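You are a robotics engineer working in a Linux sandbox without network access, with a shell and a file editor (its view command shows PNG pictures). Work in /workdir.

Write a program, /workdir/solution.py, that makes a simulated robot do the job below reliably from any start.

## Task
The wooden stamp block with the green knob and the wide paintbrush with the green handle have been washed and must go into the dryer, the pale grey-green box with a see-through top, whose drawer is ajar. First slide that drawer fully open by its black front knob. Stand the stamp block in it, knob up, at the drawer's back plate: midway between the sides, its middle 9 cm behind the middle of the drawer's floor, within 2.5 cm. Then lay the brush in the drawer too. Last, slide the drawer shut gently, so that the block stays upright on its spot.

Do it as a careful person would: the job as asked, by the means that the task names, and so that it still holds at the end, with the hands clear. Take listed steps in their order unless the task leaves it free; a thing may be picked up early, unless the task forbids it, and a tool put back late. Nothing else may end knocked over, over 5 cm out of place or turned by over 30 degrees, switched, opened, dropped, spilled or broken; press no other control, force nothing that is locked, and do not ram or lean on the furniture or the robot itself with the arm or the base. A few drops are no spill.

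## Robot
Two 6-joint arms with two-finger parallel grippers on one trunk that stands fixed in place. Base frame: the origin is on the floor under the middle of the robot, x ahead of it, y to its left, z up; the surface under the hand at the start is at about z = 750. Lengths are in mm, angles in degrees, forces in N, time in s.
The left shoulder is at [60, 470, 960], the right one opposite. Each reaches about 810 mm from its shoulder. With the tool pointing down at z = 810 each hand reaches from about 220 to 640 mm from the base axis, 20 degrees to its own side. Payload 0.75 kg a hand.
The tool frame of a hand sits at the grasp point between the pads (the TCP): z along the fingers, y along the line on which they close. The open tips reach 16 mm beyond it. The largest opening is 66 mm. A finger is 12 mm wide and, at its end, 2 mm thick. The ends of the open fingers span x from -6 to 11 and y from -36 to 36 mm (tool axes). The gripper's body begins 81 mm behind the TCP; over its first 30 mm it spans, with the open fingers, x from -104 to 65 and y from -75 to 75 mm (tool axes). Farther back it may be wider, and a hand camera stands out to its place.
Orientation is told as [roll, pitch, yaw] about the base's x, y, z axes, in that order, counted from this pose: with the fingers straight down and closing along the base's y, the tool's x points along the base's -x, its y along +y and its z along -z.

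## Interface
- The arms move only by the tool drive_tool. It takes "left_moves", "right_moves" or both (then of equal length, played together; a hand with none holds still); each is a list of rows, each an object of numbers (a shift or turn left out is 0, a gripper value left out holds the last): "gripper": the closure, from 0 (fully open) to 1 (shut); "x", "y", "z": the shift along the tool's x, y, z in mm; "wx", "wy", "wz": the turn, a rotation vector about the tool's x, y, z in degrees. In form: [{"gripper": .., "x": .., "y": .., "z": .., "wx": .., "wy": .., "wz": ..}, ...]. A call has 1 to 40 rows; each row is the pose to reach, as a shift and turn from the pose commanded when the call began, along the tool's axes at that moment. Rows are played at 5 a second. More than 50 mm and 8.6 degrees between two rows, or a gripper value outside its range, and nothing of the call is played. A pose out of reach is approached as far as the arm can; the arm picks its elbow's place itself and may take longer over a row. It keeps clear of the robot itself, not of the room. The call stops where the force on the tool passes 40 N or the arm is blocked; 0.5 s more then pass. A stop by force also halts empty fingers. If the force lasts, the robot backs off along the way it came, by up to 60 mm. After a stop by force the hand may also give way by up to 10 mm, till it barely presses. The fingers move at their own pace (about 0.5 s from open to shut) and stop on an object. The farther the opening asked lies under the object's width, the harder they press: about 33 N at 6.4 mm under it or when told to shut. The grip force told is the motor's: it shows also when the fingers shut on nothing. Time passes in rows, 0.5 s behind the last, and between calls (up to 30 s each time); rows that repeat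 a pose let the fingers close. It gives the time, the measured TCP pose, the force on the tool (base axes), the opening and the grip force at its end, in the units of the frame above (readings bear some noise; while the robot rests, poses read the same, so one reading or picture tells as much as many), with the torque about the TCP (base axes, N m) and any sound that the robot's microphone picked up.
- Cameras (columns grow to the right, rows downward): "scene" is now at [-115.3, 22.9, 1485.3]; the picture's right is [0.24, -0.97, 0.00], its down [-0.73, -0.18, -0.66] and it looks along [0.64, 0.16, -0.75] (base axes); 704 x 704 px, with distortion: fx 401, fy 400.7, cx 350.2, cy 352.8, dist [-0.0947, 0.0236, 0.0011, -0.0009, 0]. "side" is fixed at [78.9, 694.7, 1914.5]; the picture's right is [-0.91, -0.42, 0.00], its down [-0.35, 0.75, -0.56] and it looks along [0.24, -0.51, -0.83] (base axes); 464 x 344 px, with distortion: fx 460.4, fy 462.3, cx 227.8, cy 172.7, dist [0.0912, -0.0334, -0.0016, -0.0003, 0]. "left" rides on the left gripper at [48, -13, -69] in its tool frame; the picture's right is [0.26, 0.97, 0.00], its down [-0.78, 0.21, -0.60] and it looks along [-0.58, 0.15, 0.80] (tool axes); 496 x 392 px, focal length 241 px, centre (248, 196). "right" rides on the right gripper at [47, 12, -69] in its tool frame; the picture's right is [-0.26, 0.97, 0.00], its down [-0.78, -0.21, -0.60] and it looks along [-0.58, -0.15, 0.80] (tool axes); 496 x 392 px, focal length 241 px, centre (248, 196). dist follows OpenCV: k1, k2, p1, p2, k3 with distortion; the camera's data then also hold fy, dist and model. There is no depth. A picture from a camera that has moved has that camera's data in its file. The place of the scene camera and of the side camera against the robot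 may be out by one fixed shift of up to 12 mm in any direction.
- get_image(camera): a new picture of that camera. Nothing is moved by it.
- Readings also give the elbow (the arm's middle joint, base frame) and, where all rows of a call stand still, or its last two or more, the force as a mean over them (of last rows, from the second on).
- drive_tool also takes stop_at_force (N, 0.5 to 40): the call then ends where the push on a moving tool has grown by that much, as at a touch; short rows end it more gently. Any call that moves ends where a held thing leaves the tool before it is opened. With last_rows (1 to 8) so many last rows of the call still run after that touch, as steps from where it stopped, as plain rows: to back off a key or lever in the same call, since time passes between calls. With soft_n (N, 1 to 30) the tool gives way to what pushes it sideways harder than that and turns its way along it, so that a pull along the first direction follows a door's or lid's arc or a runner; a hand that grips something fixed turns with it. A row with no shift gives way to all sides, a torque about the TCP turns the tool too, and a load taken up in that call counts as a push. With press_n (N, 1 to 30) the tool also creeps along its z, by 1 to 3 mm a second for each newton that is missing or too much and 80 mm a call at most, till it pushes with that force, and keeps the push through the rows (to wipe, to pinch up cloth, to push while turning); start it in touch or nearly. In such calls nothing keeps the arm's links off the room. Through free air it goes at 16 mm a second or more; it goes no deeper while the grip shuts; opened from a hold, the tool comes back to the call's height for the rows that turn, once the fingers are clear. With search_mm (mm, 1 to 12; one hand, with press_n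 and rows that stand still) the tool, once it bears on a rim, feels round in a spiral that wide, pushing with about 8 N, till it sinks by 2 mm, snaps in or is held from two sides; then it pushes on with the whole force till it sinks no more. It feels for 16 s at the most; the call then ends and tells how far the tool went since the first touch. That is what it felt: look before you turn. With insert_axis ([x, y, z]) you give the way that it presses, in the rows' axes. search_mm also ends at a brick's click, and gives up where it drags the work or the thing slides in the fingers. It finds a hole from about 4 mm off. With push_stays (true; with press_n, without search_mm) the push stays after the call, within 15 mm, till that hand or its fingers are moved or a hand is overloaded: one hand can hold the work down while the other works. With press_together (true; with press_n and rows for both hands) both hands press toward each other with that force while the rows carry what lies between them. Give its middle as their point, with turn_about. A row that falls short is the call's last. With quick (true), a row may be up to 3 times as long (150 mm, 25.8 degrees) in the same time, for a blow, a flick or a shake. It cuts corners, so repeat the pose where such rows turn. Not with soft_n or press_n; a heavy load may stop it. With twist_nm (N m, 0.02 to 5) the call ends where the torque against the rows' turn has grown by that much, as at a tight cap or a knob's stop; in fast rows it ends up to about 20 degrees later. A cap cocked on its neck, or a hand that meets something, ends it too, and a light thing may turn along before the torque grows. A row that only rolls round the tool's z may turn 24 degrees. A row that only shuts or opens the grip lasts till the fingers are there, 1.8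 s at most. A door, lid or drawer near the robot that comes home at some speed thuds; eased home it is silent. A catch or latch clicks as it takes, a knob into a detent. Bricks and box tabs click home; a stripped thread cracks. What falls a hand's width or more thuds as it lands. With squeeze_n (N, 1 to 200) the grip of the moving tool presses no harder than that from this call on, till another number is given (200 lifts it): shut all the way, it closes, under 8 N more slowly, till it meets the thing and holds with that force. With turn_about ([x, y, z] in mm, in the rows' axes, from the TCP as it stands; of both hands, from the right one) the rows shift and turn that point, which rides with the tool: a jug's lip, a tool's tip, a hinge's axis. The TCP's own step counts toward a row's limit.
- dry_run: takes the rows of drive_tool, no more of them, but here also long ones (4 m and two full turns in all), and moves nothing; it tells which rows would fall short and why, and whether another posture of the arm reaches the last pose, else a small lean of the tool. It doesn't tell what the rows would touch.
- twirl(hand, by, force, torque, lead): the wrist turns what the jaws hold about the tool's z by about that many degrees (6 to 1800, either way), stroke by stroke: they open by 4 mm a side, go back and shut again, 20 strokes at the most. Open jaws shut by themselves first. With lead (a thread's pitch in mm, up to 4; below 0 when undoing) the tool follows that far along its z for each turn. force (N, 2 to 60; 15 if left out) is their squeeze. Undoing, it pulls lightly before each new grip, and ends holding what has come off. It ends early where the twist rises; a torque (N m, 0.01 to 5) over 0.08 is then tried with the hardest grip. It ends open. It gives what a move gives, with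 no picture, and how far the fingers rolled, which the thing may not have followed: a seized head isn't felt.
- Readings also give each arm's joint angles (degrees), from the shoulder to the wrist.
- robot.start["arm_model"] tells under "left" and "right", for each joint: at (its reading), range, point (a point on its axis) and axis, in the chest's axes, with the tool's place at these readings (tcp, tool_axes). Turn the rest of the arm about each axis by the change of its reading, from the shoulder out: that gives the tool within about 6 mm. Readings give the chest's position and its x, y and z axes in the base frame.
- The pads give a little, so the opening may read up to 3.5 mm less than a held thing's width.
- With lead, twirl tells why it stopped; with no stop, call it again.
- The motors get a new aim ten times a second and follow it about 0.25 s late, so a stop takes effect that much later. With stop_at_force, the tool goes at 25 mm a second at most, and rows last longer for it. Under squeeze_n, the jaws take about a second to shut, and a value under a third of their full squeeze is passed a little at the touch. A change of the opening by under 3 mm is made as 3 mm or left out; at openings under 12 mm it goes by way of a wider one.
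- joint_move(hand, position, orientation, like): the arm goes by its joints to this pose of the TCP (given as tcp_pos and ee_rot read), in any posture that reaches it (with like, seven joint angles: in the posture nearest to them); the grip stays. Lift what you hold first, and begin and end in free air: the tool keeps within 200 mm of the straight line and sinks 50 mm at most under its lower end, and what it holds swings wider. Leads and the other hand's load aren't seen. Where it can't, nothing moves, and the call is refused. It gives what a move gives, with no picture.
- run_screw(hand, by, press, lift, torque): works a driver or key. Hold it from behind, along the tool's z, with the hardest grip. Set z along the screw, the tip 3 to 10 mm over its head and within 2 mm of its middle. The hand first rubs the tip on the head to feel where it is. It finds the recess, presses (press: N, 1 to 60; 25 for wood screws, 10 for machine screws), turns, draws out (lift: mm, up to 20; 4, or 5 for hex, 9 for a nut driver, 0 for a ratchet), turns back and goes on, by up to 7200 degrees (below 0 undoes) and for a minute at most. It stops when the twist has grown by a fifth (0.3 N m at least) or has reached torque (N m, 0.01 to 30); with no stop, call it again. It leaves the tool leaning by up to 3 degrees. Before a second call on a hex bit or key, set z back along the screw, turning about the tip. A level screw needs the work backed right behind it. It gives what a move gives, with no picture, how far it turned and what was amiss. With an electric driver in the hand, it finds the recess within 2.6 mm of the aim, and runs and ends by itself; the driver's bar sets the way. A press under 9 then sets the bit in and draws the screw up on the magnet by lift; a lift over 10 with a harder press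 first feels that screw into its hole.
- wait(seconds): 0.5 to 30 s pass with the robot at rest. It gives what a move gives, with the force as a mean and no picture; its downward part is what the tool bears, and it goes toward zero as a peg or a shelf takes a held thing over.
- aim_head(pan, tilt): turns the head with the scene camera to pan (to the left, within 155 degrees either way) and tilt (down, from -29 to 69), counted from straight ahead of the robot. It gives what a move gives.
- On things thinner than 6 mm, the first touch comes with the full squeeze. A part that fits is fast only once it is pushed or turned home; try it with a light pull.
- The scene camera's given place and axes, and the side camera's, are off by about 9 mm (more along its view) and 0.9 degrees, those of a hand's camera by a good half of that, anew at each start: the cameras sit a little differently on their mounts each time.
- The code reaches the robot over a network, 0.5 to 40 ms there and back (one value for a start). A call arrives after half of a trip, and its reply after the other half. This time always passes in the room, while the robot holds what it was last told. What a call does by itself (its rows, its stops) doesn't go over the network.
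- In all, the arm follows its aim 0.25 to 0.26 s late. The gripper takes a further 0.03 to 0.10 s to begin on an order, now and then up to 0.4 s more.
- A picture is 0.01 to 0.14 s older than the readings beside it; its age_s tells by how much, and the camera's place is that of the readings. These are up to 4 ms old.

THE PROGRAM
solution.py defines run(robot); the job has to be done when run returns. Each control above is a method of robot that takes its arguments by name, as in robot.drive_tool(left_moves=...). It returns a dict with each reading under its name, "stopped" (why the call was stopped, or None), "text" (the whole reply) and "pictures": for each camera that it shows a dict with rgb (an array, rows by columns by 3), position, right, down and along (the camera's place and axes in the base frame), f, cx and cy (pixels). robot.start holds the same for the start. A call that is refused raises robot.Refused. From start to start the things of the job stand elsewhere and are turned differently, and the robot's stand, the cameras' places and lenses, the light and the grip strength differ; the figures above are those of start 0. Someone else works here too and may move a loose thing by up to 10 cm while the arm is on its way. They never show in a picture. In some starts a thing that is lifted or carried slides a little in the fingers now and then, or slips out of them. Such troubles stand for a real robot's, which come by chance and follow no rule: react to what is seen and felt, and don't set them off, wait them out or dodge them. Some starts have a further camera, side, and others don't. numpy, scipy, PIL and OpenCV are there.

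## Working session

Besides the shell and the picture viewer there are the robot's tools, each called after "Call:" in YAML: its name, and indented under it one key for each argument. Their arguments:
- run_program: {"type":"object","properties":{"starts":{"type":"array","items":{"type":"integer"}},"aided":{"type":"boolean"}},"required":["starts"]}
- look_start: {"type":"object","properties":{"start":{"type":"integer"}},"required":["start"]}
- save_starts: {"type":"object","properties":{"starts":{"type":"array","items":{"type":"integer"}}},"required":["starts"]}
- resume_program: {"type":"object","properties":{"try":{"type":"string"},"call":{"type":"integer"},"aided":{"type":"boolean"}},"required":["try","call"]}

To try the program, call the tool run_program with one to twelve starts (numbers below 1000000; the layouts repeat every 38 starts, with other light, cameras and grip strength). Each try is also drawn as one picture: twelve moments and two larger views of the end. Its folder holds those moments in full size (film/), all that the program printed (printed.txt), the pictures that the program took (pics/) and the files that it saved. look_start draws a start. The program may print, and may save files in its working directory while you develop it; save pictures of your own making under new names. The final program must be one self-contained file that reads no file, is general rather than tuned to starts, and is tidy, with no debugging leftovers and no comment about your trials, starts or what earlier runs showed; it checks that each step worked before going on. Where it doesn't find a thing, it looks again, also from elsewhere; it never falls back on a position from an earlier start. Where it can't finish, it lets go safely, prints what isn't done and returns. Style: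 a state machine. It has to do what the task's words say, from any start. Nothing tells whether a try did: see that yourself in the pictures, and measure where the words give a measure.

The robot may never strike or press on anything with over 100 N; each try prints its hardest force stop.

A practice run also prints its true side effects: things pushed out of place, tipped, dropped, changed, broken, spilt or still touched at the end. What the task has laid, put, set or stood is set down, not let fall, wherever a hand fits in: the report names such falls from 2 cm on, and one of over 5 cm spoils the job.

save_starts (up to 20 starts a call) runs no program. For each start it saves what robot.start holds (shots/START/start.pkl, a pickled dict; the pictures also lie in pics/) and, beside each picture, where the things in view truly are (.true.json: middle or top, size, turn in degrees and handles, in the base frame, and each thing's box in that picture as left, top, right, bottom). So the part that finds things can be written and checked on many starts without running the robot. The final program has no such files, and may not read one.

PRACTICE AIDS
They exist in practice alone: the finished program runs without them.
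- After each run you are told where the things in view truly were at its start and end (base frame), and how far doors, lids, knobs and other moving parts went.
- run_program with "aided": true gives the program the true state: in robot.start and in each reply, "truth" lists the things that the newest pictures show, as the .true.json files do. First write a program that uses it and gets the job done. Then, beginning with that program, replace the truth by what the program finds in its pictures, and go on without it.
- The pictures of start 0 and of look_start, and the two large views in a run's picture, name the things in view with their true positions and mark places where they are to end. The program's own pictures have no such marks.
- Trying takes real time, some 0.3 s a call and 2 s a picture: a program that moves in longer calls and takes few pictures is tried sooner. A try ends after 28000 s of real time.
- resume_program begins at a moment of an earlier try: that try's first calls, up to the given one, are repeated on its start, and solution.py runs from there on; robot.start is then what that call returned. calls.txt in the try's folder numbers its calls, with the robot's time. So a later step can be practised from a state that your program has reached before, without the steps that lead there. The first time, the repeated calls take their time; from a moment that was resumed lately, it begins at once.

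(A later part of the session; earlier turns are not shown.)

```bash
cd /workdir && cat src/e_room.py src/f_work.py
```

```text
# ---------------------------------------------------------------- room to move in

DECK_FRONT, DECK_TOP = 180.0, 834.0
TRAY_FLOOR, TRAY_RIM, TRAY_HALF, TRAY_MIDDLE, TRAY_BACK = 17.0, 27.0, 122.0, 107.0, 213.0
CEILING = 94.0
CLUTTER_HEIGHT = 50.0     # only fingers at work come nearer to the desk
LAST_LOOK = 38.0
HOVER = 70.0
TRAVEL_ROOM = 30.0
PAD_MIDDLE = 3.4
JAW_MARGIN = 20.0
HAND_BODY = np.vstack([box_points(low, high, 26) for low, high in (
    ((-104, -75, -111), (65, 75, -81)),     # gripper
    ((35, -35, -90), (65, 35, -55)),        # camera
    ((-50, -50, -235), (50, 50, -111)))])   # wrist


@functools.cache
def hand_points(width):
    return np.vstack([finger_edges(width, np.arange(0, 98, 6)).reshape(-1, 3), HAND_BODY])


def clearance(points, boxes):
    """How far the nearest point lies outside the boxes, each (frame, low, high)."""
    least = np.inf
    for frame, low, high in boxes:
        local = apply(inverse(frame), points)
        outside = np.maximum(low - local, local - high)
        least = min(least, (np.linalg.norm(np.maximum(outside, 0), axis=1)
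                            + np.minimum(outside.max(1), 0)).min())
    return least


def opaque_boxes(dryer, opening):
    """What can stand between a camera and a thing: the robot's deck, the drawer's front plate
    and the rim of the housing's window."""
    return [(np.eye(4), (-300, -900, DESK_Z - 50), (DECK_FRONT, 900, DECK_TOP)),
            (dryer, (PLATE_FRONT - opening, -PLATE_HALF, 0),
             (PLATE_BACK - opening, PLATE_HALF, PLATE_TOP)),
            (dryer, (0, -HOUSING_HALF, CEILING), (WINDOW_FRONT, HOUSING_HALF, HOUSING_TOP))]


def fixed_boxes(dryer, opening):
    """The robot's deck, the dryer with its drawer, and all that lies behind its window."""
    front, back = PLATE_BACK - opening, TRAY_BACK - DRAWER_TRAVEL
    return opaque_boxes(dryer, opening)[:2] + [
        (dryer, (0, -HOUSING_HALF, CEILING), (HOUSING_DEPTH, HOUSING_HALF, HOUSING_TOP)),
        (dryer, (back, -HOUSING_HALF, 0), (HOUSING_DEPTH, HOUSING_HALF, CEILING)),
        (dryer, (WINDOW_BACK, -2000, 0), (2000, 2000, 2000)),
        (dryer, (front, TRAY_HALF, 0), (1, PLATE_HALF, TRAY_RIM)),
        (dryer, (front, -PLATE_HALF, 0), (1, -TRAY_HALF, TRAY_RIM))]


def strain(arm, pose):
    """A cost that grows as the arm nears full stretch or a joint's end; inf out of reach."""
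    span = np.linalg.norm(apply(pose, (0, 0, -WRIST_TO_TCP)) - arm.shoulder)
    spare = arm.spare(pose) if span < 585 else 0
    if spare < 2:
        return np.inf
    return max(0, span - 530) ** 2 / 300 + max(0, 14 - spare) ** 2 / 20


def hand_cost(arm, pose, width, boxes):
    """The strain, and a cost for coming near to anything; inf for a clash."""
    cost = strain(arm, pose)
    if cost == np.inf:
        return cost
    room = min(clearance(apply(pose, hand_points(width)), boxes),
               apply(pose, HAND_BODY)[:, 2].min() - DESK_Z - CLUTTER_HEIGHT + 10)
    return cost + max(0, 13 - room) ** 2 / 15 + 8 * max(0, 4 - room) if room > -4 else np.inf


def cheapest(options, count=1):
    """Of tuples that begin with a cost, the cheapest possible ones."""
    return sorted((option for option in options if option[0] < np.inf), key=lambda o: o[0])[:count]


def aimed(arm, target, distance, yaw, lean, spin=0.0):
    """The hand's pose whose camera sees the target from that far, just past the fingertips."""
    pose = hand_pose((0, 0, 0), yaw, lean) @ turn("z", spin)
    seen = apply(pose @ arm.mount, unit(np.array([0, -0.36, 1])) * distance)
    return shift(*(target - seen)) @ pose


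def grasps(shape, pose, level):
    """Ways to hold a thing at rest on that level, as (cost, hand's pose in the thing's frame)."""
    yaws, places = heading(pose[:3, 2]) + np.array([0, 180]), [0]
    if standing(pose):
        yaws, leans = heading(pose[:3, 0]) + np.arange(0, 360, 15), range(0, 51, 10)
        styles = [(0, -5)] + [(tilt, 4) for tilt in (0, -15, 15, -30, 30)]
    elif shape is STAMP:
        leans, styles = range(-60, 61, 10), [(0, 4)]
    else:
        leans, styles = range(-30, 41, 10), [(tilt, 4) for tilt in (0, -15, 15, -28, 28)]
        places = (0, 25, -30, -55)
    tips = finger_edges(shape.width + JAW_MARGIN * (shape is STAMP), [0]).reshape(-1, 3)
    for yaw, lean, (tilt, depth), place in itertools.product(yaws, leans, styles, places):
        hand = (shift(*apply(pose, (0, 0, place))) @ turn("z", yaw) @ turn("x", tilt)
                @ hand_pose((0, 0, 0), 0, lean) @ shift(-PAD_MIDDLE, 0, depth))
        too_low = max(0, level + 0.5 - apply(hand, tips)[:, 2].min())
        cost = (lean / 30) ** 2 + (tilt / (12 if shape is STAMP else 7)) ** 2 + (place / 16) ** 2
        yield cost + (4 - depth) / 2, inverse(pose) @ hand @ shift(z=too_low / hand[2, 2])


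def as_carried(shape, grasp):
    """The grasp as it counts for setting down: the brush's round handle may have rolled."""
    return turn("z", -wrap(heading(grasp[:3, 1]) - 90, 180)) @ grasp if shape is BRUSH else grasp


def way_out(shape, pose, boxes):
    """The least level shift after which a thing can be lifted straight up."""
    column = np.vstack([apply(raised(pose, z), shape.points) for z in np.linspace(15, HOVER, 5)])
    for distance in (0, 15, 30, 45, 60):
        steps = [turn("z", way)[:3, 0] * distance for way in range(0, 360 if distance else 1, 15)]
        step = max(steps, key=lambda step: clearance(column + step, boxes))
        if clearance(column + step, boxes) > 10:
            return step
    return np.zeros(3)


def site_cost(arm, shape, pose, grasp, step, boxes):
    """The cost of taking a thing from a place, or putting it there, with the ways in and out."""
    hand = pose @ grasp
    cost = hand_cost(arm, hand, shape.width + JAW_MARGIN, boxes)
    if cost < np.inf:
        cost += (strain(arm, hand @ shift(z=-STAND_OFF))
                 + hand_cost(arm, shift(*step) @ raised(hand, HOVER), shape.width, boxes)) / 3
    return cost


@dataclass
class Move:
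    """A thing's way from where it lies to a goal."""
    arm: Arm
    shape: Shape
    grasp: np.ndarray
    goal: np.ndarray
    origin: np.ndarray = None
    setbacks: int = 0
# ---------------------------------------------------------------- the workplace

STAMP_BEHIND_MIDDLE = 90.0
STAMP_SLACK, STAMP_LIMIT = 16.0, 25.0   # how far off it is left standing, and may be at most
SURE_GRADE, BACKED_GRADE, FAINT_GRADE = 0.72, 0.55, 0.3


class Bench:
    """What is known of the workplace, and the robot's ways of looking and moving in it."""

    def __init__(self, robot):
        self.robot = robot
        self.arms = {side: Arm(robot, side) for side in ("left", "right")}
        self.main = None          # the arm that works at the drawer
        self.held = None          # the Move under way
        self.forget()

    def forget(self):
        self.survey = Survey(self.arms)
        self.opening = None
        self.poses = {}           # by shape, where last seen or put
        self.templates = {}       # by calibrated arm, a view with open fingers

    # ---- places

    @property
    def dryer(self):
        return self.survey.dryer()

    def local(self, points):
        return apply(inverse(self.dryer), points)

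    def tray(self, opening):
        """The middle of the drawer's floor."""
        return self.dryer @ shift(TRAY_MIDDLE - opening, 0, TRAY_FLOOR)

    def on_knob(self, opening):
        return self.dryer @ shift(*KNOB) @ shift(-opening)

    def boxes(self, without=None, opening=None):
        if not self.survey.sightings:
            return []
        boxes = fixed_boxes(self.dryer, self.opening if opening is None else opening)
        return boxes + [(pose, *box) for shape, pose in self.poses.items() if shape is not without
                        for box in shape.boxes]

    def over_tray(self, point):
        along, across, _ = self.local(point)
        return abs(across) < PLATE_HALF and 0 < along + self.opening < TRAY_BACK + 15

    def level_at(self, point):
        return self.dryer[2, 3] + TRAY_FLOOR * self.over_tray(point)

    def in_work_area(self, point):
        along, across, _ = self.local(point)
        return self.over_tray(point) or (-650 < along < 20 and -520 < across < 200)

    def in_place(self, shape, pose, slack=STAMP_SLACK):
        pose = inverse(self.tray(self.opening)) @ pose
        if shape is STAMP:
            miss = np.hypot(pose[0, 3] - STAMP_BEHIND_MIDDLE, pose[1, 3])
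            return standing(pose) and miss < slack
        reach = np.abs(apply(pose, shape.points)[:, :2]).max(0)
        return (reach < (TRAY_BACK - TRAY_MIDDLE + 3, TRAY_HALF + 3)).all()

    def in_drawers_way(self, shape, pose, margin):
        """Whether a thing on the desk lies where the drawer or the hand on its knob will go."""
        front = PLATE_FRONT - DRAWER_TRAVEL
        way = [(self.dryer, (front, -PLATE_HALF, -20), (0, PLATE_HALF, 200))]
        if shape is STAMP:
            way.append((self.dryer, (front - 35, -35, -20), (0, 35, 200)))
        points = apply(pose, shape.points)
        return (not self.over_tray(pose[:3, 3]) and self.local(points)[:, 0].min() < -self.opening
                and clearance(points, way) < margin)

    def shift_drawer(self, opening):
        """Notes how far the drawer is open, and moves what lies in it along."""
        opening = np.clip(opening, 0, DRAWER_TRAVEL)
        for shape, pose in self.poses.items():
            if self.over_tray(pose[:3, 3]):
                self.poses[shape] = shift(*self.dryer[:3, 0] * (self.opening - opening)) @ pose
        self.opening = opening

    # ---- moving

    def travel(self, arm, target, pace=35.0):
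        """Moves through free air, in as low an arc as keeps clear."""
        if not arm.aim_known:
            arm.renew_aim()
        points, boxes = hand_points(round(arm.width)), self.boxes()
        if self.held and self.held.arm is arm:
            points = np.vstack([points, apply(inverse(self.held.grasp), self.held.shape.points)])
        boxes.append((np.eye(4), (-2000, -2000, 0), (2000, 2000, DESK_Z + CLUTTER_HEIGHT - 20)))

        def is_clear(rise, drop, hop):
            ends = raised(arm.pose, rise), raised(target, drop)
            if arm.spare(ends[1]) < 0 or (rise and arm.spare(ends[0]) < 0):
                return False
            first = arm.joints_for(ends[0]) if rise else arm.joints
            path = arc(first, arm.joints_for(ends[1]), hop, np.r_[0, eased(40)])
            hands = [arm.pose, *map(arm.forward, path), target]
            room = np.array([clearance(apply(hand, points), boxes) for hand in hands])
            gone, left = (np.linalg.norm(np.array(hands)[:, :3, 3] - hand[:3, 3], axis=1)
                          for hand in (arm.pose, target))
            near_ends = np.minimum(room[0] + gone / 8, room[-1] + left / 8) - 4
            return (room >= np.minimum(near_ends, TRAVEL_ROOM)).all()

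        ways = itertools.product((0, 35, 70), (0, 35), (0, 3, 6, 10, 15, 22))
        for rise, drop, hop in sorted(ways, key=lambda way: np.dot(way, (1, 1, 5))):
            if is_clear(rise, drop, hop):
                break
        else:
            raise Setback(f"there is no clear way for the {arm.side} hand")
        if rise:
            arm.line(raised(arm.pose, rise), 16)
        arm.sweep(raised(target, drop), hop, pace)
        if drop:
            arm.line(target, 16)

    def park(self, *arms):
        for arm in arms or self.arms.values():
            rest = hand_pose(arm.shoulder + (190, -arm.mirror * 50, 110), 0)
            if np.linalg.norm(arm.pose[:3, 3] - rest[:3, 3]) > 40:
                self.travel(arm, rest)

    def take_turn(self, arm):
        """Gets the other arm out of the way, and this one ready."""
        self.park(*(other for other in self.arms.values() if other is not arm))
        if arm not in self.templates:
            before = inverse(self.dryer)
            self.calibrate(arm)
            if arm is not self.main:
                self.poses = {shape: self.dryer @ before @ self.poses[shape]
                              for shape in self.poses}

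    # ---- looking

    def look(self, arm=None):
        camera = arm.side if arm else "scene"
        view = View(self.robot.get_image(camera=camera)["pictures"][camera], arm)
        view.pose = self.survey.camera(view)
        if arm in self.templates:
            view.hide_fingers()
        return view

    def head_views(self):
        """Pictures from the head: as it stands, then turned elsewhere."""
        yield self.look()
        for pan, tilt in ((5, 52), (30, 45), (-20, 50)):
            self.robot.aim_head(pan=pan, tilt=tilt)
            yield self.look()

    def survey_poses(self, arm):
        """Poses of the hand from which its camera faces the dryer's front."""
        knob, facing, poses = self.on_knob(self.opening)[:3, 3], heading(self.dryer[:3, 0]), []
        for distance in (280, 340, 400, 470, 550):
            for yaw, lean, spin in itertools.product((0, -20, 20, -40, 40, 60), (25, 10, 40, 50),
                                                     (0, -20, 20)):
                pose = aimed(arm, knob, distance, facing + yaw, lean, spin)
                if (strain(arm, pose) < 4 and pose[2, 3] > DESK_Z + 150
                        and clearance(apply(pose, hand_points(FULL_OPENING)), self.boxes()) > 50):
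                    poses.append(pose)
            if len(poses) > 24 and distance > 300:
                break
        if not poses:
            raise Setback(f"the {arm.side} hand cannot get a view of the dryer")
        return poses

    def calibrate(self, arm):
        """Looks at the dryer from postures as unlike as may be, to learn the arm's errors."""
        poses = self.survey_poses(arm)
        postures = np.array([arm.joints_for(pose) for pose in poses])
        index, unlike = np.linalg.norm(postures - arm.joints, axis=1).argmin(), np.inf
        views, seen = [], 0
        while seen < 4 or len(views) < 5:
            if len(views) > 10:
                raise DryerLost(f"the {arm.side} camera does not make out the dryer")
            self.travel(arm, poses[index])
            views.append(self.look(arm))
            unlike = np.minimum(unlike, np.linalg.norm(postures - postures[index], axis=1))
            index = unlike.argmax()
            if len(views) == 5:
                arm.mount = fit_mount(views)
            for view in views if len(views) == 5 else views[5:][-1:]:
                view.hide_fingers()
                view.pose = self.survey.camera(view)
                sighting = sight_dryer(view, self.dryer, self.opening, 3 if seen else 8)
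                if sighting:
                    self.survey.add(sighting)
                    self.opening += (sighting.opening - self.opening) / (seen + 1)
                    seen += 1
        self.templates[arm] = views[0]

    def tour(self, points, count=2):
        """Pictures of the points from the main hand, each from another side."""
        arm, middle, options = self.main, points.mean(0), []
        template, blockers = self.templates[arm], opaque_boxes(self.dryer, self.opening)
        for distance, yaw, lean in itertools.product((190, 250, 320, 400), range(0, 360, 20),
                                                     (-15, 0, 15, 30, 45)):
            pose = aimed(arm, middle, distance, yaw, lean)
            cost = strain(arm, pose)
            if cost < np.inf:
                camera = pose @ arm.mount
                sight = np.linspace(middle + 25 * unit(camera[:3, 3] - middle), camera[:3, 3], 40)
                cost += (distance / 60 + (lean / 20) ** 2 + max(0, 12 - clearance(sight, blockers))
                         + np.linalg.norm(arm.joints_for(pose) - arm.joints) / 60
                         + 12 * (1 - template.shows(template.project(points, camera)).mean()))
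                options.append((cost, pose))
        chosen = []
        for _, pose in cheapest(options, len(options)):
            body = apply(pose, hand_points(FULL_OPENING))
            if (len(chosen) < count
                    and all(np.linalg.norm(gap(pose, other)[3:]) > 35 for other in chosen)
                    and body[:, 2].min() > DESK_Z + CLUTTER_HEIGHT + 25
                    and clearance(body, self.boxes()) > 25):
                chosen.append(pose)
                self.travel(arm, pose)
                yield self.look(arm)

    def measure_opening(self):
        """Sees how far the drawer is open: from where the hand is, else from elsewhere."""
        way = np.array([self.on_knob(self.opening + more)[:3, 3] for more in (-40, 0, 20)])
        for view in itertools.chain([self.look(self.main)], self.tour(way)):
            knob = spot_knob(view, self.dryer)
            if knob is not None and abs(knob[1]) < 12:
                return self.shift_drawer(KNOB[0] - knob[0])
        raise DryerLost("the drawer's knob is not to be seen")

    def face_knob(self, hold):
        """Brings the hand before the knob, and sees how far the drawer is open."""
        self.take_turn(self.main)
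        self.travel(self.main, self.on_knob(self.opening) @ hold @ shift(z=-STAND_OFF))
        self.measure_opening()

    def sightings(self, view, shape, expected=()):
        """The thing's possible poses, leaving out the parts of the picture that may hide it."""
        top = self.dryer[2, 3] + apply(shape.rests[0], shape.points)[:, 2].max()
        solids = [np.maximum(apply(frame, box_points(low, high, 25)), (-np.inf, -np.inf, top))
                  for frame, low, high in opaque_boxes(self.dryer, self.opening)]
        return spot_things(view.without(solids), shape, self, expected)

    def spot(self, view, shape, earlier):
        """Notes the thing's pose if a hand's picture shows it clearly, or as an earlier one did.

        Less clear sightings are added to the earlier ones.
        """
        found = self.sightings(view, shape, earlier[-3:])
        backed = [(grade + (SURE_GRADE - BACKED_GRADE) * any(alike(pose, old) for old in earlier),
                   pose) for grade, pose in found]
        earlier += [pose for grade, pose in found[:1] if grade > BACKED_GRADE]
        grade, pose = max(backed, key=lambda entry: entry[0], default=(0, None))
        if grade < SURE_GRADE:
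            return False
        if standing(pose) and pose[:3, 0] @ self.poses.get(shape, pose)[:3, 0] < 0:
            pose = pose @ turn("z", 180)
        self.poses[shape] = pose
        return True

    def guesses(self, shape):
        """Places worth a close look: where the thing was, what the head sees, then all over."""
        if shape in self.poses:
            yield apply(self.poses[shape], shape.points)
        self.park()
        for view in itertools.islice(self.head_views(), 2):
            tried = []
            for grade, pose in self.sightings(view, shape):
                if grade > FAINT_GRADE and len(tried) < 2 and all(
                        np.linalg.norm(pose[:3, 3] - other) > 100 for other in tried):
                    tried.append(pose[:3, 3])
                    yield apply(pose, shape.points)
        patch = box_points((-90, -90, 0), (90, 90, 1), 45)
        for along, across in itertools.product((-330, -110), (30, -170, -370)):
            yield apply(self.dryer @ shift(along, across), patch)

    def find(self, shape):
        """Gets a close view of a thing, and gives its pose."""
        self.take_turn(self.main)
        earlier = [self.poses[shape]] if shape in self.poses else []
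        for points in self.guesses(shape):
            if any(self.spot(view, shape, earlier) for view in self.tour(points)):
                return self.poses[shape]
        self.poses.pop(shape, None)
        raise Setback(f"the {shape.name} is not to be found")

    def confirm(self, arm, shape):
        """Checks that a thing still lies where it was, and gives its pose as seen from here."""
        before = self.poses[shape]
        if not self.spot(self.look(arm), shape, [before]):
            raise Setback(f"the {shape.name} is no longer there")
        pose = self.poses[shape]
        if not alike(before, pose):
            raise Setback(f"the {shape.name} has moved")
        if standing(pose):
            pose[:3, :3] = before[:3, :3]
        return pose
```

```bash
cd /workdir && cat src/g_plan.py
```

```text
# ---------------------------------------------------------------- planning

STAMP_AIM = 85.0   # behind the floor's middle: the block keeps a little off the back plate
FREE_DESK = np.array([(-430, -420), (-140, 115)])   # in the dryer's frame: where to put things by


class Planner:
    """Chooses the hands' holds, and the places to which things are taken."""

    def __init__(self, bench):
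        self.bench = bench
        self.failed = []   # poses of a hand at which taking or putting a thing did not work

    def goals(self, shape):
        """The thing's poses in the open drawer, as (cost, pose)."""
        tray = self.bench.tray(DRAWER_TRAVEL)
        if shape is STAMP:
            return [(abs(skew) / 5, tray @ shift(STAMP_AIM - abs(skew) / 2)
                     @ turn("z", yaw + skew) @ STAMP.rests[0])
                    for yaw in (0, 180) for skew in (0, -12, 12)]
        stamp, goals = tray @ shift(STAMP_AIM) @ STAMP.rests[0], []
        boxes = (fixed_boxes(self.bench.dryer, DRAWER_TRAVEL)
                 + [(stamp, *box) for box in STAMP.boxes])
        for along, across, yaw in itertools.product((-40, -15, 0), (0, -45, 45), range(0, 360, 15)):
            pose = tray @ shift(along, across) @ turn("z", yaw) @ shift(16) @ BRUSH.rests[0]
            room = clearance(apply(pose, BRUSH.points), boxes)
            if room > 14:
                goals.append((max(0, 28 - room) ** 2 / 50, pose))
        return goals

    def free_spots(self, shape):
        """Poses on bare desk, as (cost, pose), that are out of the way of everything."""
        bench, (low, high), spots = self.bench, FREE_DESK, []
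        bench.park()
        view, boxes = bench.look(), bench.boxes(shape)
        red, green, blue = np.moveaxis(view.smooth + 6, 2, 0)
        odd = ((blue > 0.55 * red) | (green > 0.8 * red)) & (view.smooth.max(2) > 75)
        odd = cv2.morphologyEx(odd.astype(np.uint8), cv2.MORPH_OPEN, np.ones((7, 7)))
        around = np.array([(x, y, DESK_Z) for x in (-20, 20) for y in (-20, 20)])
        for along, across, yaw in itertools.product(*map(range, low, high, (30, 30)),
                                                    range(0, 360 if shape is BRUSH else 180, 30)):
            pose = bench.dryer @ shift(along, across) @ turn("z", yaw) @ shape.rests[0]
            points = apply(pose, shape.points)
            flat = bench.local(points)[:, :2]
            edge = min((flat - low).min(), (high - flat).min())
            if edge < 0 or bench.over_tray(pose[:3, 3]) or bench.in_drawers_way(shape, pose, 25):
                continue
            room = min(clearance(points, boxes), points[:, 0].min() - DECK_FRONT)
            near = view.project(points[:, None] * (1, 1, 0) + around)
            if room > 25 and not sample(odd, near).any():
                spots.append((max(0, 60 - room) / 20 + max(0, 30 - edge) / 20, pose))
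        return spots

    def site_cost(self, arm, shape, hand, step, boxes):
        """The cost of taking or putting a thing with the hand there, with the ways in and out."""
        cost = hand_cost(arm, hand, shape.width + JAW_MARGIN, boxes)
        if cost < np.inf:
            cost += (strain(arm, hand @ shift(z=-STAND_OFF))
                     + hand_cost(arm, shift(*step) @ raised(hand, HOVER), shape.width, boxes)) / 3
            cost += 4 * sum(np.linalg.norm(gap(hand, other)) < 22 for other in self.failed)
        return cost

    def picks(self, arm, shape, count):
        """The cheapest ways to pick a thing up where it lies, as (cost, grasp)."""
        pose, boxes = self.bench.poses[shape], self.bench.boxes(shape)
        step, level = way_out(shape, pose, boxes), self.bench.level_at(pose[:3, 3])
        return cheapest(((cost + self.site_cost(arm, shape, pose @ grasp, step, boxes), grasp)
                         for cost, grasp in grasps(shape, pose, level)), count)

    def best_move(self, arm, shape, picks, goals, boxes):
        """The cheapest (cost, Move) from the ways to pick a thing up and the goals."""
        rough = []
        for pick_cost, grasp in picks:
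            carried = as_carried(shape, grasp)
            for index, (goal_cost, goal) in enumerate(goals):
                cost, hand = pick_cost + goal_cost, goal @ carried
                rough.append((cost + strain(arm, hand), cost, grasp, index, hand))
        best, steps = (np.inf, None), {}
        for least, cost, grasp, index, hand in cheapest(rough, 2000):
            if least >= best[0]:
                break
            if index not in steps:
                steps[index] = way_out(shape, goals[index][1], boxes)
            cost += self.site_cost(arm, shape, hand, steps[index], boxes)
            if cost < best[0]:
                best = cost, Move(arm, shape, grasp, goals[index][1])
        return best

    def direct(self, shape):
        """The cheapest (cost, Move) into the drawer."""
        arm = self.bench.main
        picks = self.picks(arm, shape, 300 if shape is STAMP else 30)
        return self.best_move(arm, shape, picks, self.goals(shape), self.bench.boxes(shape))

    def aside(self, shape):
        """The cheapest (cost, Move) to a free spot, counting the way on from there."""
        bench, goals, plans = self.bench, self.goals(shape), []
        later = bench.boxes(shape, DRAWER_TRAVEL)
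        holds = cheapest(grasps(shape, shape.rests[0], 0), 400 if shape is STAMP else 30)
        onward = cheapest(((self.best_move(bench.main, shape, [hold], goals, later)[0], hold[1])
                           for hold in holds), 10)
        spots = cheapest(((self.best_move(bench.main, shape, onward, [spot], later)[0], spot[1])
                          for spot in self.free_spots(shape)), 400)
        for arm in bench.arms.values():
            cost, move = self.best_move(arm, shape, self.picks(arm, shape, 16), spots,
                                        bench.boxes(shape))
            plans.append((cost + 2 * (arm is not bench.main), move))
        return min(plans, key=lambda plan: plan[0])

    def stowing(self, shape):
        """Straight into the drawer if that is easy enough, else by way of a free spot."""
        cost, move = self.direct(shape)
        if cost > 9:
            aside_cost, aside = self.aside(shape)
            return aside if aside_cost + 5 < cost else move
        return move

    def knob_hold(self, opening):
        """The hand's pose on the knob, in the knob's frame, that serves up to that opening."""
        bench, options = self.bench, []
        things = [(pose, *box) for shape, pose in bench.poses.items()
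                  if not bench.over_tray(pose[:3, 3]) for box in shape.boxes]
        for lean, roll in itertools.product(range(15, 60, 5), range(-50, 51, 10)):
            hold = turn("x", roll) @ hand_pose((0, 0, 0), 0, lean) @ shift(-PAD_MIDDLE, 0, -2)
            cost = ((lean - 28) / 15) ** 2 + (roll / 25) ** 2
            for place in np.linspace(bench.opening, opening, 3):
                pose, boxes = bench.on_knob(place) @ hold, fixed_boxes(bench.dryer, place) + things
                cost += (hand_cost(bench.main, pose, DRAWER_KNOB.width + JAW_MARGIN, boxes)
                         + strain(bench.main, pose @ shift(z=-STAND_OFF)) / 3)
            options.append((cost, hold))
        if not cheapest(options):
            raise Setback("the hand cannot work the drawer's knob")
        return cheapest(options)[0][1]
```

```bash
cd /workdir && cat src/h_job.py
```

```text
# ---------------------------------------------------------------- the job

class State(enum.Enum):
    FIND_DRYER = "find the dryer"
    CLEAR_WAY = "clear the drawer's way"
    OPEN_DRAWER = "slide the drawer open"
    STAND_STAMP = "stand the stamp at the back plate"
    LAY_BRUSH = "lay the brush in the drawer"
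    SHUT_DRAWER = "slide the drawer shut"
    CHECK_STAMP = "see that the stamp still stands"
    WITHDRAW = "take the hands clear"
    PICK_UP = "pick a thing up"
    SET_DOWN = "set a thing down"
    RECOVER = "get clear after a setback"
    GIVE_UP = "let go"
    END = "end"


STEPS = list(State)[:list(State).index(State.WITHDRAW) + 1]
MOST_VISITS = 14


class Job:
    """The state machine. Each state has a method of its name, which gives the next state.

    The task's steps look first and act on what they see, so they can be entered again and
    again: picking up, setting down and recovering all lead back to the step in hand.
    """

    def __init__(self, robot):
        self.robot, self.bench = robot, Bench(robot)
        self.planner = Planner(self.bench)
        self.step, self.visits = State.FIND_DRYER, dict.fromkeys(State, 0)
        self.move = None        # the Move that is to be made next
        self.pull_hold = None   # how the knob was held to open the drawer
        self.open_at = None     # the opening seen with the drawer at its stop
        self.stowed = set()     # things that have been seen in their places
        self.dropped = set()    # things that have slipped out and not been set down since

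    def run(self):
        state = self.step
        while state is not State.END:
            self.visits[state] += 1
            if state in STEPS:
                self.step = state
            if self.visits[state] > MOST_VISITS:
                state = State.GIVE_UP
            try:
                state = getattr(self, state.name.lower())()
            except (Setback, self.robot.Refused) as trouble:
                print(f"Could not {state.value}: {trouble}")
                if isinstance(trouble, DryerLost):
                    self.step = State.FIND_DRYER
                state = State.END if state is State.GIVE_UP else State.RECOVER

    # ---- the task's steps

    def find_dryer(self):
        bench = self.bench
        bench.park()
        bench.forget()
        sighting = next(filter(None, map(search_dryer, bench.head_views())), None)
        if not sighting:
            raise Setback("the head does not see it")
        bench.survey.add(sighting)
        bench.opening = sighting.opening
        bench.main = min(bench.arms.values(),
                         key=lambda arm: np.linalg.norm(arm.shoulder - bench.dryer[:3, 3]))
        sighting.view.pose = bench.survey.camera(sighting.view)
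        for shape in (STAMP, BRUSH):
            for grade, pose in bench.sightings(sighting.view, shape)[:1]:
                if grade > FAINT_GRADE:
                    bench.poses[shape] = pose
        return State.CLEAR_WAY

    def clear_way(self):
        bench = self.bench
        for shape in (BRUSH, STAMP):
            if shape not in self.stowed and bench.in_drawers_way(shape, bench.find(shape), 8):
                return self.send_for(shape, self.planner.aside(shape)[1])
        return State.OPEN_DRAWER

    def open_drawer(self):
        self.pull_hold = self.planner.knob_hold(DRAWER_TRAVEL)
        stopped = self.slide_drawer(DRAWER_TRAVEL, self.pull_hold)
        if self.bench.opening < DRAWER_TRAVEL - (10 if stopped else 3):
            raise Setback(f"it stands only {self.bench.opening:.0f} mm open")
        self.open_at = self.bench.opening
        return State.STAND_STAMP

    def stand_stamp(self):
        return self.stow(STAMP) or State.LAY_BRUSH

    def lay_brush(self):
        return self.stow(BRUSH) or State.SHUT_DRAWER

    def shut_drawer(self):
        bench = self.bench
        if bench.opening > self.open_at - 10 and not bench.in_place(STAMP, bench.find(STAMP)):
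            return State.STAND_STAMP
        stopped = self.slide_drawer(0, self.planner.knob_hold(0))
        if bench.opening > (6 if stopped else 3):
            raise Setback(f"it still stands {bench.opening:.0f} mm open")
        return State.CHECK_STAMP

    def check_stamp(self):
        bench = self.bench
        for view in bench.tour(apply(bench.poses[STAMP], STAMP.points), 3):
            pose = spot_under_lid(view, bench.poses[STAMP])
            if pose is not None and bench.in_place(STAMP, pose, STAMP_LIMIT):
                print("Done: the stamp stands on its spot and the brush lies in the shut drawer.")
                return State.WITHDRAW
        if self.visits[State.CHECK_STAMP] < 2:
            return State.CLEAR_WAY
        print("Not checked: the drawer is shut, but its lid does not show the stamp standing.")
        return State.WITHDRAW

    def withdraw(self):
        self.bench.park()
        return State.END

    def stow(self, shape):
        """Sends for a thing unless it is seen in its place, in the fully open drawer."""
        bench = self.bench
        bench.face_knob(self.pull_hold)
        if bench.opening < self.open_at - 5:
            return State.CLEAR_WAY
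        if bench.in_place(shape, bench.find(shape)) and shape not in self.dropped:
            self.stowed.add(shape)
            return None
        self.stowed.discard(shape)
        return self.send_for(shape, self.planner.stowing(shape))

    def send_for(self, shape, move):
        if not move:
            raise Setback(f"no hand can take the {shape.name} where it lies")
        self.move = move
        return State.PICK_UP

    def slide_drawer(self, opening, hold):
        """Slides the drawer by its knob to one of its ends; tells whether the end was felt."""
        bench, arm = self.bench, self.bench.main
        bench.face_knob(hold)
        way, hand = 1 if opening else -1, bench.on_knob(bench.opening) @ hold
        arm.grip(DRAWER_KNOB.width + JAW_MARGIN)
        arm.line(hand @ shift(z=-LAST_LOOK), 16)
        arm.line(hand, 8)
        arm.settle(hand)
        arm.grip(0, 4)
        if not arm.holds(DRAWER_KNOB):
            raise Setback(f"the jaws are {arm.width:.0f} mm apart, so they missed the knob")
        hold = inverse(bench.on_knob(bench.opening)) @ arm.pose
        try:
            for short, pace in ((20, 10), (3, 3)):
                if way * (opening - bench.opening) > short + 5:
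                    arm.line(bench.on_knob(opening - way * short) @ hold, pace)
            stopped = arm.feel(-way * bench.dryer[:3, 0], 12.5)
        finally:
            bench.shift_drawer(KNOB[0] - bench.local((arm.pose @ inverse(hold))[:3, 3])[0])
        arm.relax()
        arm.grip(DRAWER_KNOB.width + JAW_MARGIN)
        arm.back_off()
        bench.measure_opening()
        return stopped

    # ---- moving a thing

    def pick_up(self):
        bench, move = self.bench, self.move
        arm, shape = move.arm, move.shape
        bench.take_turn(arm)
        self.planner.failed.append(bench.poses[shape] @ move.grasp)
        bench.travel(arm, bench.poses[shape] @ move.grasp @ shift(z=-STAND_OFF))
        arm.line(bench.confirm(arm, shape) @ move.grasp @ shift(z=-LAST_LOOK), 12)
        pose = bench.confirm(arm, shape)
        hand, step = pose @ move.grasp, way_out(shape, pose, bench.boxes(shape))
        arm.grip(shape.width + JAW_MARGIN)
        if standing(pose):
            arm.line(hand, 8)
            arm.settle(hand)
        else:
            arm.line(raised(hand, 18), 8)
            if arm.touch_down(hand) > 9:
                raise Setback(f"the fingers do not get down beside the {shape.name}")
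            arm.grip(shape.width + 5)
            arm.feel(-UP, 10)
            arm.relax()
        reached = arm.pose
        arm.grip(0, 4)
        if not arm.holds(shape):
            raise Setback(f"the jaws are {arm.width:.0f} mm apart, so they missed the {shape.name}")
        self.planner.failed.pop()
        if standing(pose):
            centring = shift(y=apply(inverse(reached), pose[:3, 3])[1])
            move.grasp = inverse(pose) @ reached @ centring
        move.grasp, bench.held = as_carried(shape, move.grasp), move
        move.origin = reached @ inverse(move.grasp)
        del bench.poses[shape]
        if step.any():
            arm.line(shift(*step) @ raised(reached, 4), 6)
        arm.line(shift(*step) @ raised(reached, HOVER), 14)
        return State.SET_DOWN

    def set_down(self):
        bench, move = self.bench, self.move
        arm, shape, hand = move.arm, move.shape, move.goal @ move.grasp
        beside = shift(*way_out(shape, move.goal, bench.boxes())) @ hand
        bench.travel(arm, raised(beside, HOVER), 25)
        if not arm.holds(shape):
            raise Setback(f"the {shape.name} has slipped out")
        arm.line(raised(beside, 24), 12)
        arm.settle(raised(beside, 24))
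        arm.line(raised(hand, 14), 5)
        arm.touch_down(hand)
        arm.grip(shape.width + JAW_MARGIN, 4)
        bench.held, bench.poses[shape] = None, move.goal
        self.dropped.discard(shape)
        arm.back_off()
        return self.step

    # ---- when a step has failed

    def recover(self):
        bench, move = self.bench, self.bench.held
        if move and move.arm.holds(move.shape):
            move.setbacks += 1
            if move.setbacks == 2:
                self.planner.failed.append(move.goal @ move.grasp)
                move.goal = move.origin
            return State.SET_DOWN
        if move:
            under = (move.arm.pose @ inverse(move.grasp))[:3, 3]
            bench.poses[move.shape] = shift(*under[:2], bench.level_at(under)) @ move.shape.rests[0]
            bench.held = None
            self.dropped.add(move.shape)
        self.let_go()
        return self.step

    def let_go(self):
        """Opens the hands, first by a little, and draws back those that are down at work."""
        for arm in self.bench.arms.values():
            if arm.width < FULL_OPENING - 4:
                arm.grip(np.clip(arm.width + 12, 34, 46))
            if arm.pose[2, 3] < DESK_Z + HOUSING_TOP + 10:
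                arm.back_off()
            elif arm.width < FULL_OPENING - 4:
                arm.grip(FULL_OPENING)

    def give_up(self):
        print("Not done: " + "; ".join(step.value for step in STEPS[STEPS.index(self.step):]) + ".")
        move = self.bench.held
        if move and move.arm.holds(move.shape):
            move.arm.line(raised(move.arm.pose, -10), 5)
            move.arm.feel(-UP, move.arm.pose[2, 3] - DESK_Z)
            move.arm.relax()
        self.bench.held = None
        self.let_go()
        self.bench.park()
        return State.END


def run(robot):
    Job(robot).run()
```

```bash
cd /workdir && cat src/d_things.py; cat dev/drop.py; cat dev/trace.py; cat build.py; ls; ls tries 2>/dev/null | tail -20
```

```text
# ---------------------------------------------------------------- the stamp and the brush
# A thing's frame lies where it is gripped, with z along its green part.

@dataclass(eq=False)
class Shape:
    name: str
    rings: tuple   # the green part as (z, radius)
    boxes: tuple   # the whole thing as (low, high), its block or ferrule first
    rests: tuple   # its poses at rest on a level at the origin, the proper one first
    width: float   # where it is gripped

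    def __post_init__(self):
        around = np.radians(np.arange(0, 360, 18))
        self.ring_points = np.array([[(r * np.cos(a), r * np.sin(a), z) for a in around]
                                     for z, r in self.rings])
        self.points = np.vstack([box_points(low, high, 15) for low, high in self.boxes])


def box_points(low, high, step):
    axes = [np.linspace(a, b, 2 + int((b - a) / step)) for a, b in zip(low, high)]
    points = np.array(list(itertools.product(*axes)))
    return points[((points == low) | (points == high)).any(1)]


STAMP_GRIP_HEIGHT = 55.5
STAMP = Shape("stamp", rings=((-36.5, 7.3), (-21.5, 6.2), (0, 13), (11, 8.3)),
              boxes=(((-14, -30, -STAMP_GRIP_HEIGHT), (14, 30, -36.5)),
                     ((-11, -11, -36.5), (11, 11, 10.5))),
              rests=(shift(z=STAMP_GRIP_HEIGHT), shift(z=12.5) @ turn("y", 92.4),
                     shift(z=11.3) @ turn("y", 116) @ turn("z", 90)), width=25)
BRUSH = Shape("brush", rings=((-108, 3), (-45, 4.9), (8, 6), (35, 5)),
              boxes=(((-4.5, -4.5, 36), (4.5, 4.5, 56)), ((-5, -5, -108), (5, 5, 76))),
              rests=(shift(z=5.8) @ turn("y", 88.6),), width=12)
DRAWER_KNOB = Shape("drawer's knob", rings=((-17, 5.5), (-7, 4.7), (-5.5, 8.5), (-2.5, 12),
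                                            (2, 12), (5.5, 9.5)),
                    boxes=(((-12, -12, -17), (12, 12, 6)),), rests=(), width=24)
FAINT_STEP = 0.025   # the least step, in the logarithm of a colour, that counts as an edge


def green_mask(view):
    """Plainly green pixels, with the dark ones that adjoin them: rims, necks and specks."""
    colours = view.smooth + 6
    greys = colours[np.ptp(colours, axis=2) < 0.22 * colours.max(2)]
    red, green, blue = np.moveaxis(colours / np.median(greys / greys[:, :1], axis=0), 2, 0)
    ground = cv2.morphologyEx(cv2.medianBlur(view.rgb[..., 0], 5), cv2.MORPH_CLOSE,
                              np.ones((61, 61)))
    dark = (red < 0.67 * ground) & (green > 0.72 * red) & (green > 1.07 * blue)
    plain = (green > 1.08 * red) & (green > 0.57 * (red + blue)) & (red < 110)
    faint = dark & (green > 0.545 * (red + blue))
    mask = binary_dilation((plain if view.arm else plain | faint) & (view.clear > 0),
                           iterations=14 if view.arm else 6, mask=dark & (view.clear > 0))
    mask = cv2.morphologyEx(mask.astype(np.uint8), cv2.MORPH_CLOSE, np.ones((5, 5)))
    return binary_fill_holes(mask) * view.clear


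def greenness(view):
    red, green, _ = np.moveaxis(np.log(view.rgb + np.float32(12)), 2, 0)
    return 0.8 * green - red


def silhouette(view, shape, pose):
    """The green part drawn into a window of the picture: the window and its cover, 0 to 1."""
    pixels = view.project(apply(pose, shape.ring_points))
    size = np.array(view.clear.shape[::-1])
    low = np.clip(pixels.min((0, 1)) - 7, 0, size - 1).astype(int)
    high = np.clip(pixels.max((0, 1)) + 8, low + 1, size).astype(int)
    cover = np.zeros((high - low)[::-1] * 2, np.uint8)
    for pair in zip(pixels, pixels[1:]):
        corners = ((np.vstack(pair) - low + 0.25) * 32).astype(np.int32)
        cv2.fillConvexPoly(cover, cv2.convexHull(corners), 255, cv2.LINE_AA, 4)
    cover = cv2.resize(cover, tuple((high - low).tolist()), interpolation=cv2.INTER_AREA)
    return np.s_[low[1]:high[1], low[0]:high[0]], cover / 255


def best_cover(view, worth, shape, pose_of, steps, start=0.0):
    """The x for which the rings at pose_of(x) cover the most worth."""
    def loss(x):
        window, cover = silhouette(view, shape, pose_of(x))
        return -(cover * worth[window]).sum()

    simplex = start + np.vstack([np.zeros(len(steps)), np.diag(steps)])
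    return minimize(loss, simplex[0], method="Nelder-Mead",
                    options={"initial_simplex": simplex, "xatol": 0.2, "fatol": 1}).x


def outline_worth(view, image, blur):
    """Summed over a patch: the length of its outline along which the image rises inward."""
    image = cv2.GaussianBlur(image, (0, 0), blur)
    slopes = np.array(np.gradient(image))
    inward = slopes / np.sqrt((slopes ** 2).sum(0) + (FAINT_STEP / blur) ** 2) * view.clear
    return -np.gradient(inward[0], axis=0) - np.gradient(inward[1], axis=1)


class Fitter:
    """Fits shapes to the patches of a mask, then to the edges of an image that is high on them."""

    def __init__(self, view, mask, image):
        self.view, self.mask = view, mask
        self.area = (2.0 * mask - 1) * view.clear
        self.coarse, self.fine = (outline_worth(view, image, blur) for blur in (3.0, 1.0))

    def fit(self, shape, pose_of, steps):
        """The best pose_of(x), and the share of its outline that the picture bears out."""
        view, steps = self.view, np.array(steps, float)
        x = best_cover(view, self.area + 6 * self.coarse, shape, pose_of, steps)
        pose = pose_of(best_cover(view, self.fine + self.area / 20, shape, pose_of, steps / 4, x))
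        window, cover = silhouette(view, shape, pose)
        if view.shows(view.project(apply(pose, shape.ring_points))).mean() < 0.45:
            return pose, 0.0
        length = (np.hypot(*np.gradient(cover)) * view.clear[window]).sum()
        filled = (cover * self.mask[window]).sum() / ((cover * view.clear[window]).sum() + 1)
        return pose, (cover * self.fine[window]).sum() / (length + 1) * min(1, filled / 0.4)


def standing(pose):
    return pose[2, 2] > 0.9


def alike(pose, other):
    """Whether two sightings put a thing in the same place."""
    x, y, z = apply(inverse(pose), other[:3, 3])
    return np.hypot(x, y) < 8 and abs(z) < 15 and pose[:3, 2] @ other[:3, 2] > 0.985


def rough_poses(view, mask, shape, bench):
    """Poses at rest in the work area that put a thing's green part on a patch of the mask."""
    count, labels = cv2.connectedComponents(cv2.dilate(mask, np.ones((5, 5))))
    for label, rest in itertools.product(range(1, count), shape.rests):
        pixels = np.argwhere((labels == label) & (mask > 0))[:, ::-1]
        middle = apply(rest, shape.ring_points.mean((0, 1)))
        place = view.on_level(pixels.mean(0), DESK_Z + middle[2])[0]
        if len(pixels) < 15 or not bench.in_work_area(place):
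            continue
        level = bench.level_at(place)
        points = view.on_level(pixels, level + middle[2])[:, :2]
        spread, axes = np.linalg.eigh(np.cov(points.T))
        if 0.05 < np.sqrt(spread[1]) / np.ptp(shape.ring_points[..., 2]) < 1.5:
            for yaw in heading(axes[:, 1]) + np.array([0] if standing(rest) else [0, 180]):
                yield shift(*points.mean(0), level) @ turn("z", yaw) @ shift(-middle[0]) @ rest


def colour_change(view, corners, hidden):
    """The mean change of colour across a box's outline; middling if little of it shows."""
    outline = cv2.convexHull(view.project(corners).astype(np.float32))[:, 0]
    sides = np.roll(outline, -1, 0) - outline
    pixels = outline + sides * np.linspace(0.1, 0.9, 12)[:, None, None]
    across = 2.5 * unit(sides)[:, ::-1] * (-1, 1)
    red, green, blue = (np.log((sample(colour, pixels + across) + 15)
                               / (sample(colour, pixels - across) + 15))
                        for colour in np.moveaxis(view.smooth, 2, 0))
    lengths = np.linalg.norm(sides, axis=1)
    weights = lengths * view.shows(pixels) * (sample(hidden, pixels) == 0)
    change, doubt = np.abs(blue - red) + 0.3 * np.abs(green), lengths.sum() + 1
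    return ((change * weights).sum() + 0.2 * doubt) / (weights.sum() + doubt)


def spot_things(view, shape, bench, expected=()):
    """All poses that a picture suggests for a thing, as (grade, pose), the best first.

    The green part gives the place; the block or the ferrule gives the turn and bears it out.
    """
    fitter, found = Fitter(view, green_mask(view), greenness(view)), []
    corners, hidden = box_points(*shape.boxes[0], np.inf), cv2.dilate(fitter.mask, np.ones((9, 9)))
    for start in [*rough_poses(view, fitter.mask, shape, bench), *expected]:
        pivot = (shift(*apply(start, shape.ring_points.mean((0, 1))))
                 @ turn("z", heading(start[:3, 2])))
        rest = inverse(pivot) @ start
        pose, grade = fitter.fit(
            shape, lambda x: pivot @ shift(*x[:2]) @ turn("z", x[2:].sum()) @ rest,
            (5, 5) if standing(start) else (8, 3, 4))
        poses = [pose @ turn("z", yaw) for yaw in np.arange(0, 180 if standing(pose) else 1, 1.5)]
        changes = [colour_change(view, apply(pose, corners), hidden) for pose in poses]
        grade += 0.05 * standing(pose) - 0.25 * max(0, 1 - max(changes) / 0.35)
        found.append((grade, poses[np.argmax(changes)]))
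    return sorted(found, key=lambda entry: -entry[0])


def spot_under_lid(view, near):
    """The standing stamp's pose, if any, by its outline alone: the lid pales its green."""
    pose, grade = Fitter(view, view.clear, greenness(view)).fit(
        STAMP, lambda x: shift(*x) @ near, (5, 5))
    return pose if grade > 0.37 else None


def spot_knob(view, dryer):
    """Where the drawer's knob is, in the dryer's frame; None if the picture does not show it."""
    brightness = view.smooth.max(2)
    ground = cv2.morphologyEx(brightness, cv2.MORPH_CLOSE, np.ones((71, 71)))
    mask = (brightness < 0.55 * ground) & (view.smooth[..., 2] > 0.7 * view.smooth[..., 0])
    mask = binary_fill_holes(mask & (view.clear > 0))
    openings = np.arange(-5, DRAWER_TRAVEL + 8, 4)

    def pose_of(opening, aside=0.0):
        return dryer @ shift(*KNOB) @ shift(-opening, aside) @ turn("y", -90)

    def covered(opening):
        window, cover = silhouette(view, DRAWER_KNOB, pose_of(opening))
        return (cover * (2.0 * mask[window] - 1) * view.clear[window]).sum()

    start = max(openings, key=covered)
    pose, grade = Fitter(view, mask, -np.log(brightness + 12)).fit(
        DRAWER_KNOB, lambda x: pose_of(start + x[0], x[1]), (3, 3))
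    return apply(inverse(dryer), pose[:3, 3]) if grade > 0.6 else None
_DROP = dict(left={"stamp", "brush"})
_travel0 = Bench.travel


def _drop(b, arm):
    trace("PRINT DROPPING", b.held.shape.name, b.local(arm.pose[:3, 3]))
    _DROP["left"].discard(b.held.shape.name)
    arm.grip(50, 4); arm.grip(0, 4)
    raise Setback("test drop")


def _travel(b, arm, target, pace=35.0):
    if b.held and b.held.shape.name in _DROP["left"]:
        rng = np.random.default_rng(int(abs(b.robot.start["left_tcp_pos"][0] * 10 + b.robot.start["right_ft_force"][1] * 1000)) + len(_DROP["left"]))
        part = rng.choice([0.0, 0.3, 0.45, 0.6, 0.75, 1.0])
        f0 = arm.follow
        def cut(path):
            del arm.follow
            if len(path) > 8:
                f0(path[:max(1, int(len(path) * part))]); _drop(b, arm)
            f0(path); arm.follow = cut
        arm.follow = cut
        _travel0(b, arm, target, pace)
        del arm.follow
        _drop(b, arm)
    _travel0(b, arm, target, pace)


Bench.travel = _travel
import pickle, time as _time, traceback
LOG, TRACE, CUR = [], [], dict(state="", reply={}, n=0)
np.set_printoptions(precision=1, suppress=True, linewidth=200)


def trace(*a):
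    TRACE.append("%6.1f c%-3d %-11s " % (CUR["reply"].get("time", 0), CUR["n"], CUR["state"]) + " ".join(str(x) for x in a))


class Proxy:
    def __init__(s, r): s.r = r; s.start = r.start; s.Refused = r.Refused
    def __getattr__(s, k):
        f = getattr(s.r, k)
        def g(**kw):
            CUR["n"] += 1
            rep = f(**kw)
            CUR["reply"] = {**CUR["reply"], **rep}
            if k == "drive_tool":
                h = "left" if "left_moves" in kw else "right"
                rows = kw[h + "_moves"]
                extra = {a: b for a, b in rep.items() if not a.startswith(("left_", "right_", "chest", "head")) and a not in ("time", "text", "pictures", "truth", "stops so far") and not a.startswith("stopped in") and "joints allow" not in a and b}
                trace(" ", h[0], len(rows), "g%.2f" % rows[-1]["gripper"] if "gripper" in rows[-1] else "", np.array(rep[h + "_tcp_pos"]), "F", np.array(rep[h + "_ft_force"]), "w", rep[h + "_width"], rep[h + "_grip_force"], extra or "")
            elif k != "get_image":
                trace(" ", k, rep["stopped"] or "")
            return rep
        return g


def _wrap(cls, name, before=None, after=None):
    f = getattr(cls, name)
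    def g(self, *a, **k):
        if before: before(self, *a, **k)
        t = _time.process_time()
        r = f(self, *a, **k)
        if after: after(self, r, _time.process_time() - t, *a, **k)
        return r
    setattr(cls, name, g)


def _state(n):
    def b(self): CUR["state"] = n; trace("ENTER")
    return b


for _s in State:
    if _s is not State.END: _wrap(Job, _s.name.lower(), _state(_s.name))


def _looked(self, v, dt, arm=None):
    LOG.append(dict(view=v, tag="%d %s" % (len(LOG), CUR["state"]), truth=CUR["reply"].get("truth"), opening=self.opening, pic=CUR["reply"]["pictures"][arm.side if arm else "scene"],
                    held=self.held and (self.held.shape.name, self.held.grasp.copy()), poses={k.name: p.copy() for k, p in self.poses.items()}, hand=arm and arm.pose, dryer=self.dryer, pose0=v.pose.copy()))
    trace("look", len(LOG) - 1, arm.side if arm else "scene")


def _d(b, p):
    q = inverse(b.dryer) @ p
    return "%s up%.2f hx%.0f hz%.0f" % (q[:3, 3], q[2, 2], heading(q[:3, 0]), heading(q[:3, 2]))


_wrap(Bench, "look", after=_looked)
_wrap(Bench, "spot", after=lambda b, r, dt, v, sh, e: trace("spot", sh.name, r and _d(b, b.poses[sh]), r and b.poses[sh][:3, 3]))
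_wrap(Bench, "sightings", after=lambda b, r, dt, v, sh, *e: trace("   grades", [round(float(g), 2) for g, p in r[:4]]))
_wrap(Bench, "shift_drawer", after=lambda b, r, dt, o: trace("opening %.1f" % o))
_wrap(Planner, "direct", after=lambda b, r, dt, sh: trace("direct %.1f %.0fs" % (r[0], dt), r[1] and _d(b.bench, r[1].goal)))
_wrap(Planner, "aside", after=lambda b, r, dt, sh: trace("aside %.1f %.0fs" % (r[0], dt), r[1] and (r[1].arm.side, _d(b.bench, r[1].goal))))
_wrap(Bench, "calibrate", after=lambda b, r, dt, arm: trace("calibrated", arm.offsets, "opening %.1f" % b.opening, b.dryer[:3, 3], "%.1f" % heading(b.dryer[:3, 0])))
_wrap(Arm, "line", after=lambda a, r, dt, t, *x: trace("   line err", a.pose[:3, 3] - t[:3, 3], gap(t, a.pose)[3:]))
def _peek(a, *x):
    b = CUR["job"].bench
    if b.held: b.look(a)
_wrap(Job, "set_down", before=lambda j: _peek(j.move.arm))
_wrap(Arm, "touch_down", after=lambda a, r, dt, t: (_peek(a), trace("touched %.1f" % (a.pose[2, 3] - t[2, 3]))))
_wrap(Bench, "travel", after=lambda b, r, dt, a, *x: _peek(a))
_sk = spot_knob
def spot_knob(v, d):
    r = _sk(v, d); trace("   knob", r); return r
_wrap(Arm, "feel", after=lambda a, r, dt, w, d: trace("felt", r))
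_sl = spot_under_lid
def spot_under_lid(v, p):
    r = _sl(v, p); trace("spot lid", r is not None and (r - p)[:3, 3]); return r
MOVES = []
_wrap(Arm, "follow", before=lambda a, path: MOVES.append(dict(side=a.side, state=CUR["state"], read0=a.read.copy(), aim0=a.aim.copy(), path=np.array(path) - a.offsets, width=a.width)),
      after=lambda a, r, dt, path: MOVES[-1].update(read=a.read.copy(), aim=a.aim.copy()))
_print = print


def print(*a):
    trace("PRINT", *a); _print(*[str(x)[:150] for x in a])


def run(robot):
    job = CUR["job"] = Job(Proxy(robot))
    try:
        job.run()
    except Exception:
        TRACE.append(traceback.format_exc()); _print(traceback.format_exc()[-600:])
    sv, out = job.bench.survey, []
    for e in LOG:
        v = e.pop("view")
        out.append(dict(e, side=v.arm and v.arm.side, read=getattr(v, "read", None), width=getattr(v, "width", None), mount=v.arm and v.arm.mount, pose=sv.camera(v)))
    pickle.dump(dict(views=out, moves=MOVES, values=sv.values, dryer=sv.dryer()), open("log.pkl", "wb"))
    open("trace.txt", "w").write("\n".join(TRACE) + "\n")
"""build.py [extra files...]: concatenates src/*.py and the extras into solution.py"""
import sys,glob
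parts=sorted(glob.glob('/workdir/src/*.py'))+sys.argv[1:]
text='\n\n\n'.join(open(p).read().strip('\n') for p in parts)+'\n'
compile(text,'solution.py','exec')
open('/workdir/solution.py','w').write(text)
print(len(text.splitlines()),'lines')
ba0.py
build.py
cal.pkl
dev
fit0.py
geo.py
kin.py
lib0.py
mont.py
pics
runs
shots
solution.py
src
src_bak1
start0
summ.py
t1.py
t2.py
t3.py
t4.py
t5.py
t6.py
t7.py
t8.py
t9.py
v
```

```bash
cd /workdir && python3 build.py && ls runs | tail -20
```

```text
1693 lines
011_start13
011_start14
011_start3
011_start9
012_start15
012_start16
012_start17
012_start18
012_start19
012_start20
012_start21
012_start22
012_start23
012_start24
013_start25
013_start26
013_start28
013_start29
013_start30
013_start31
```

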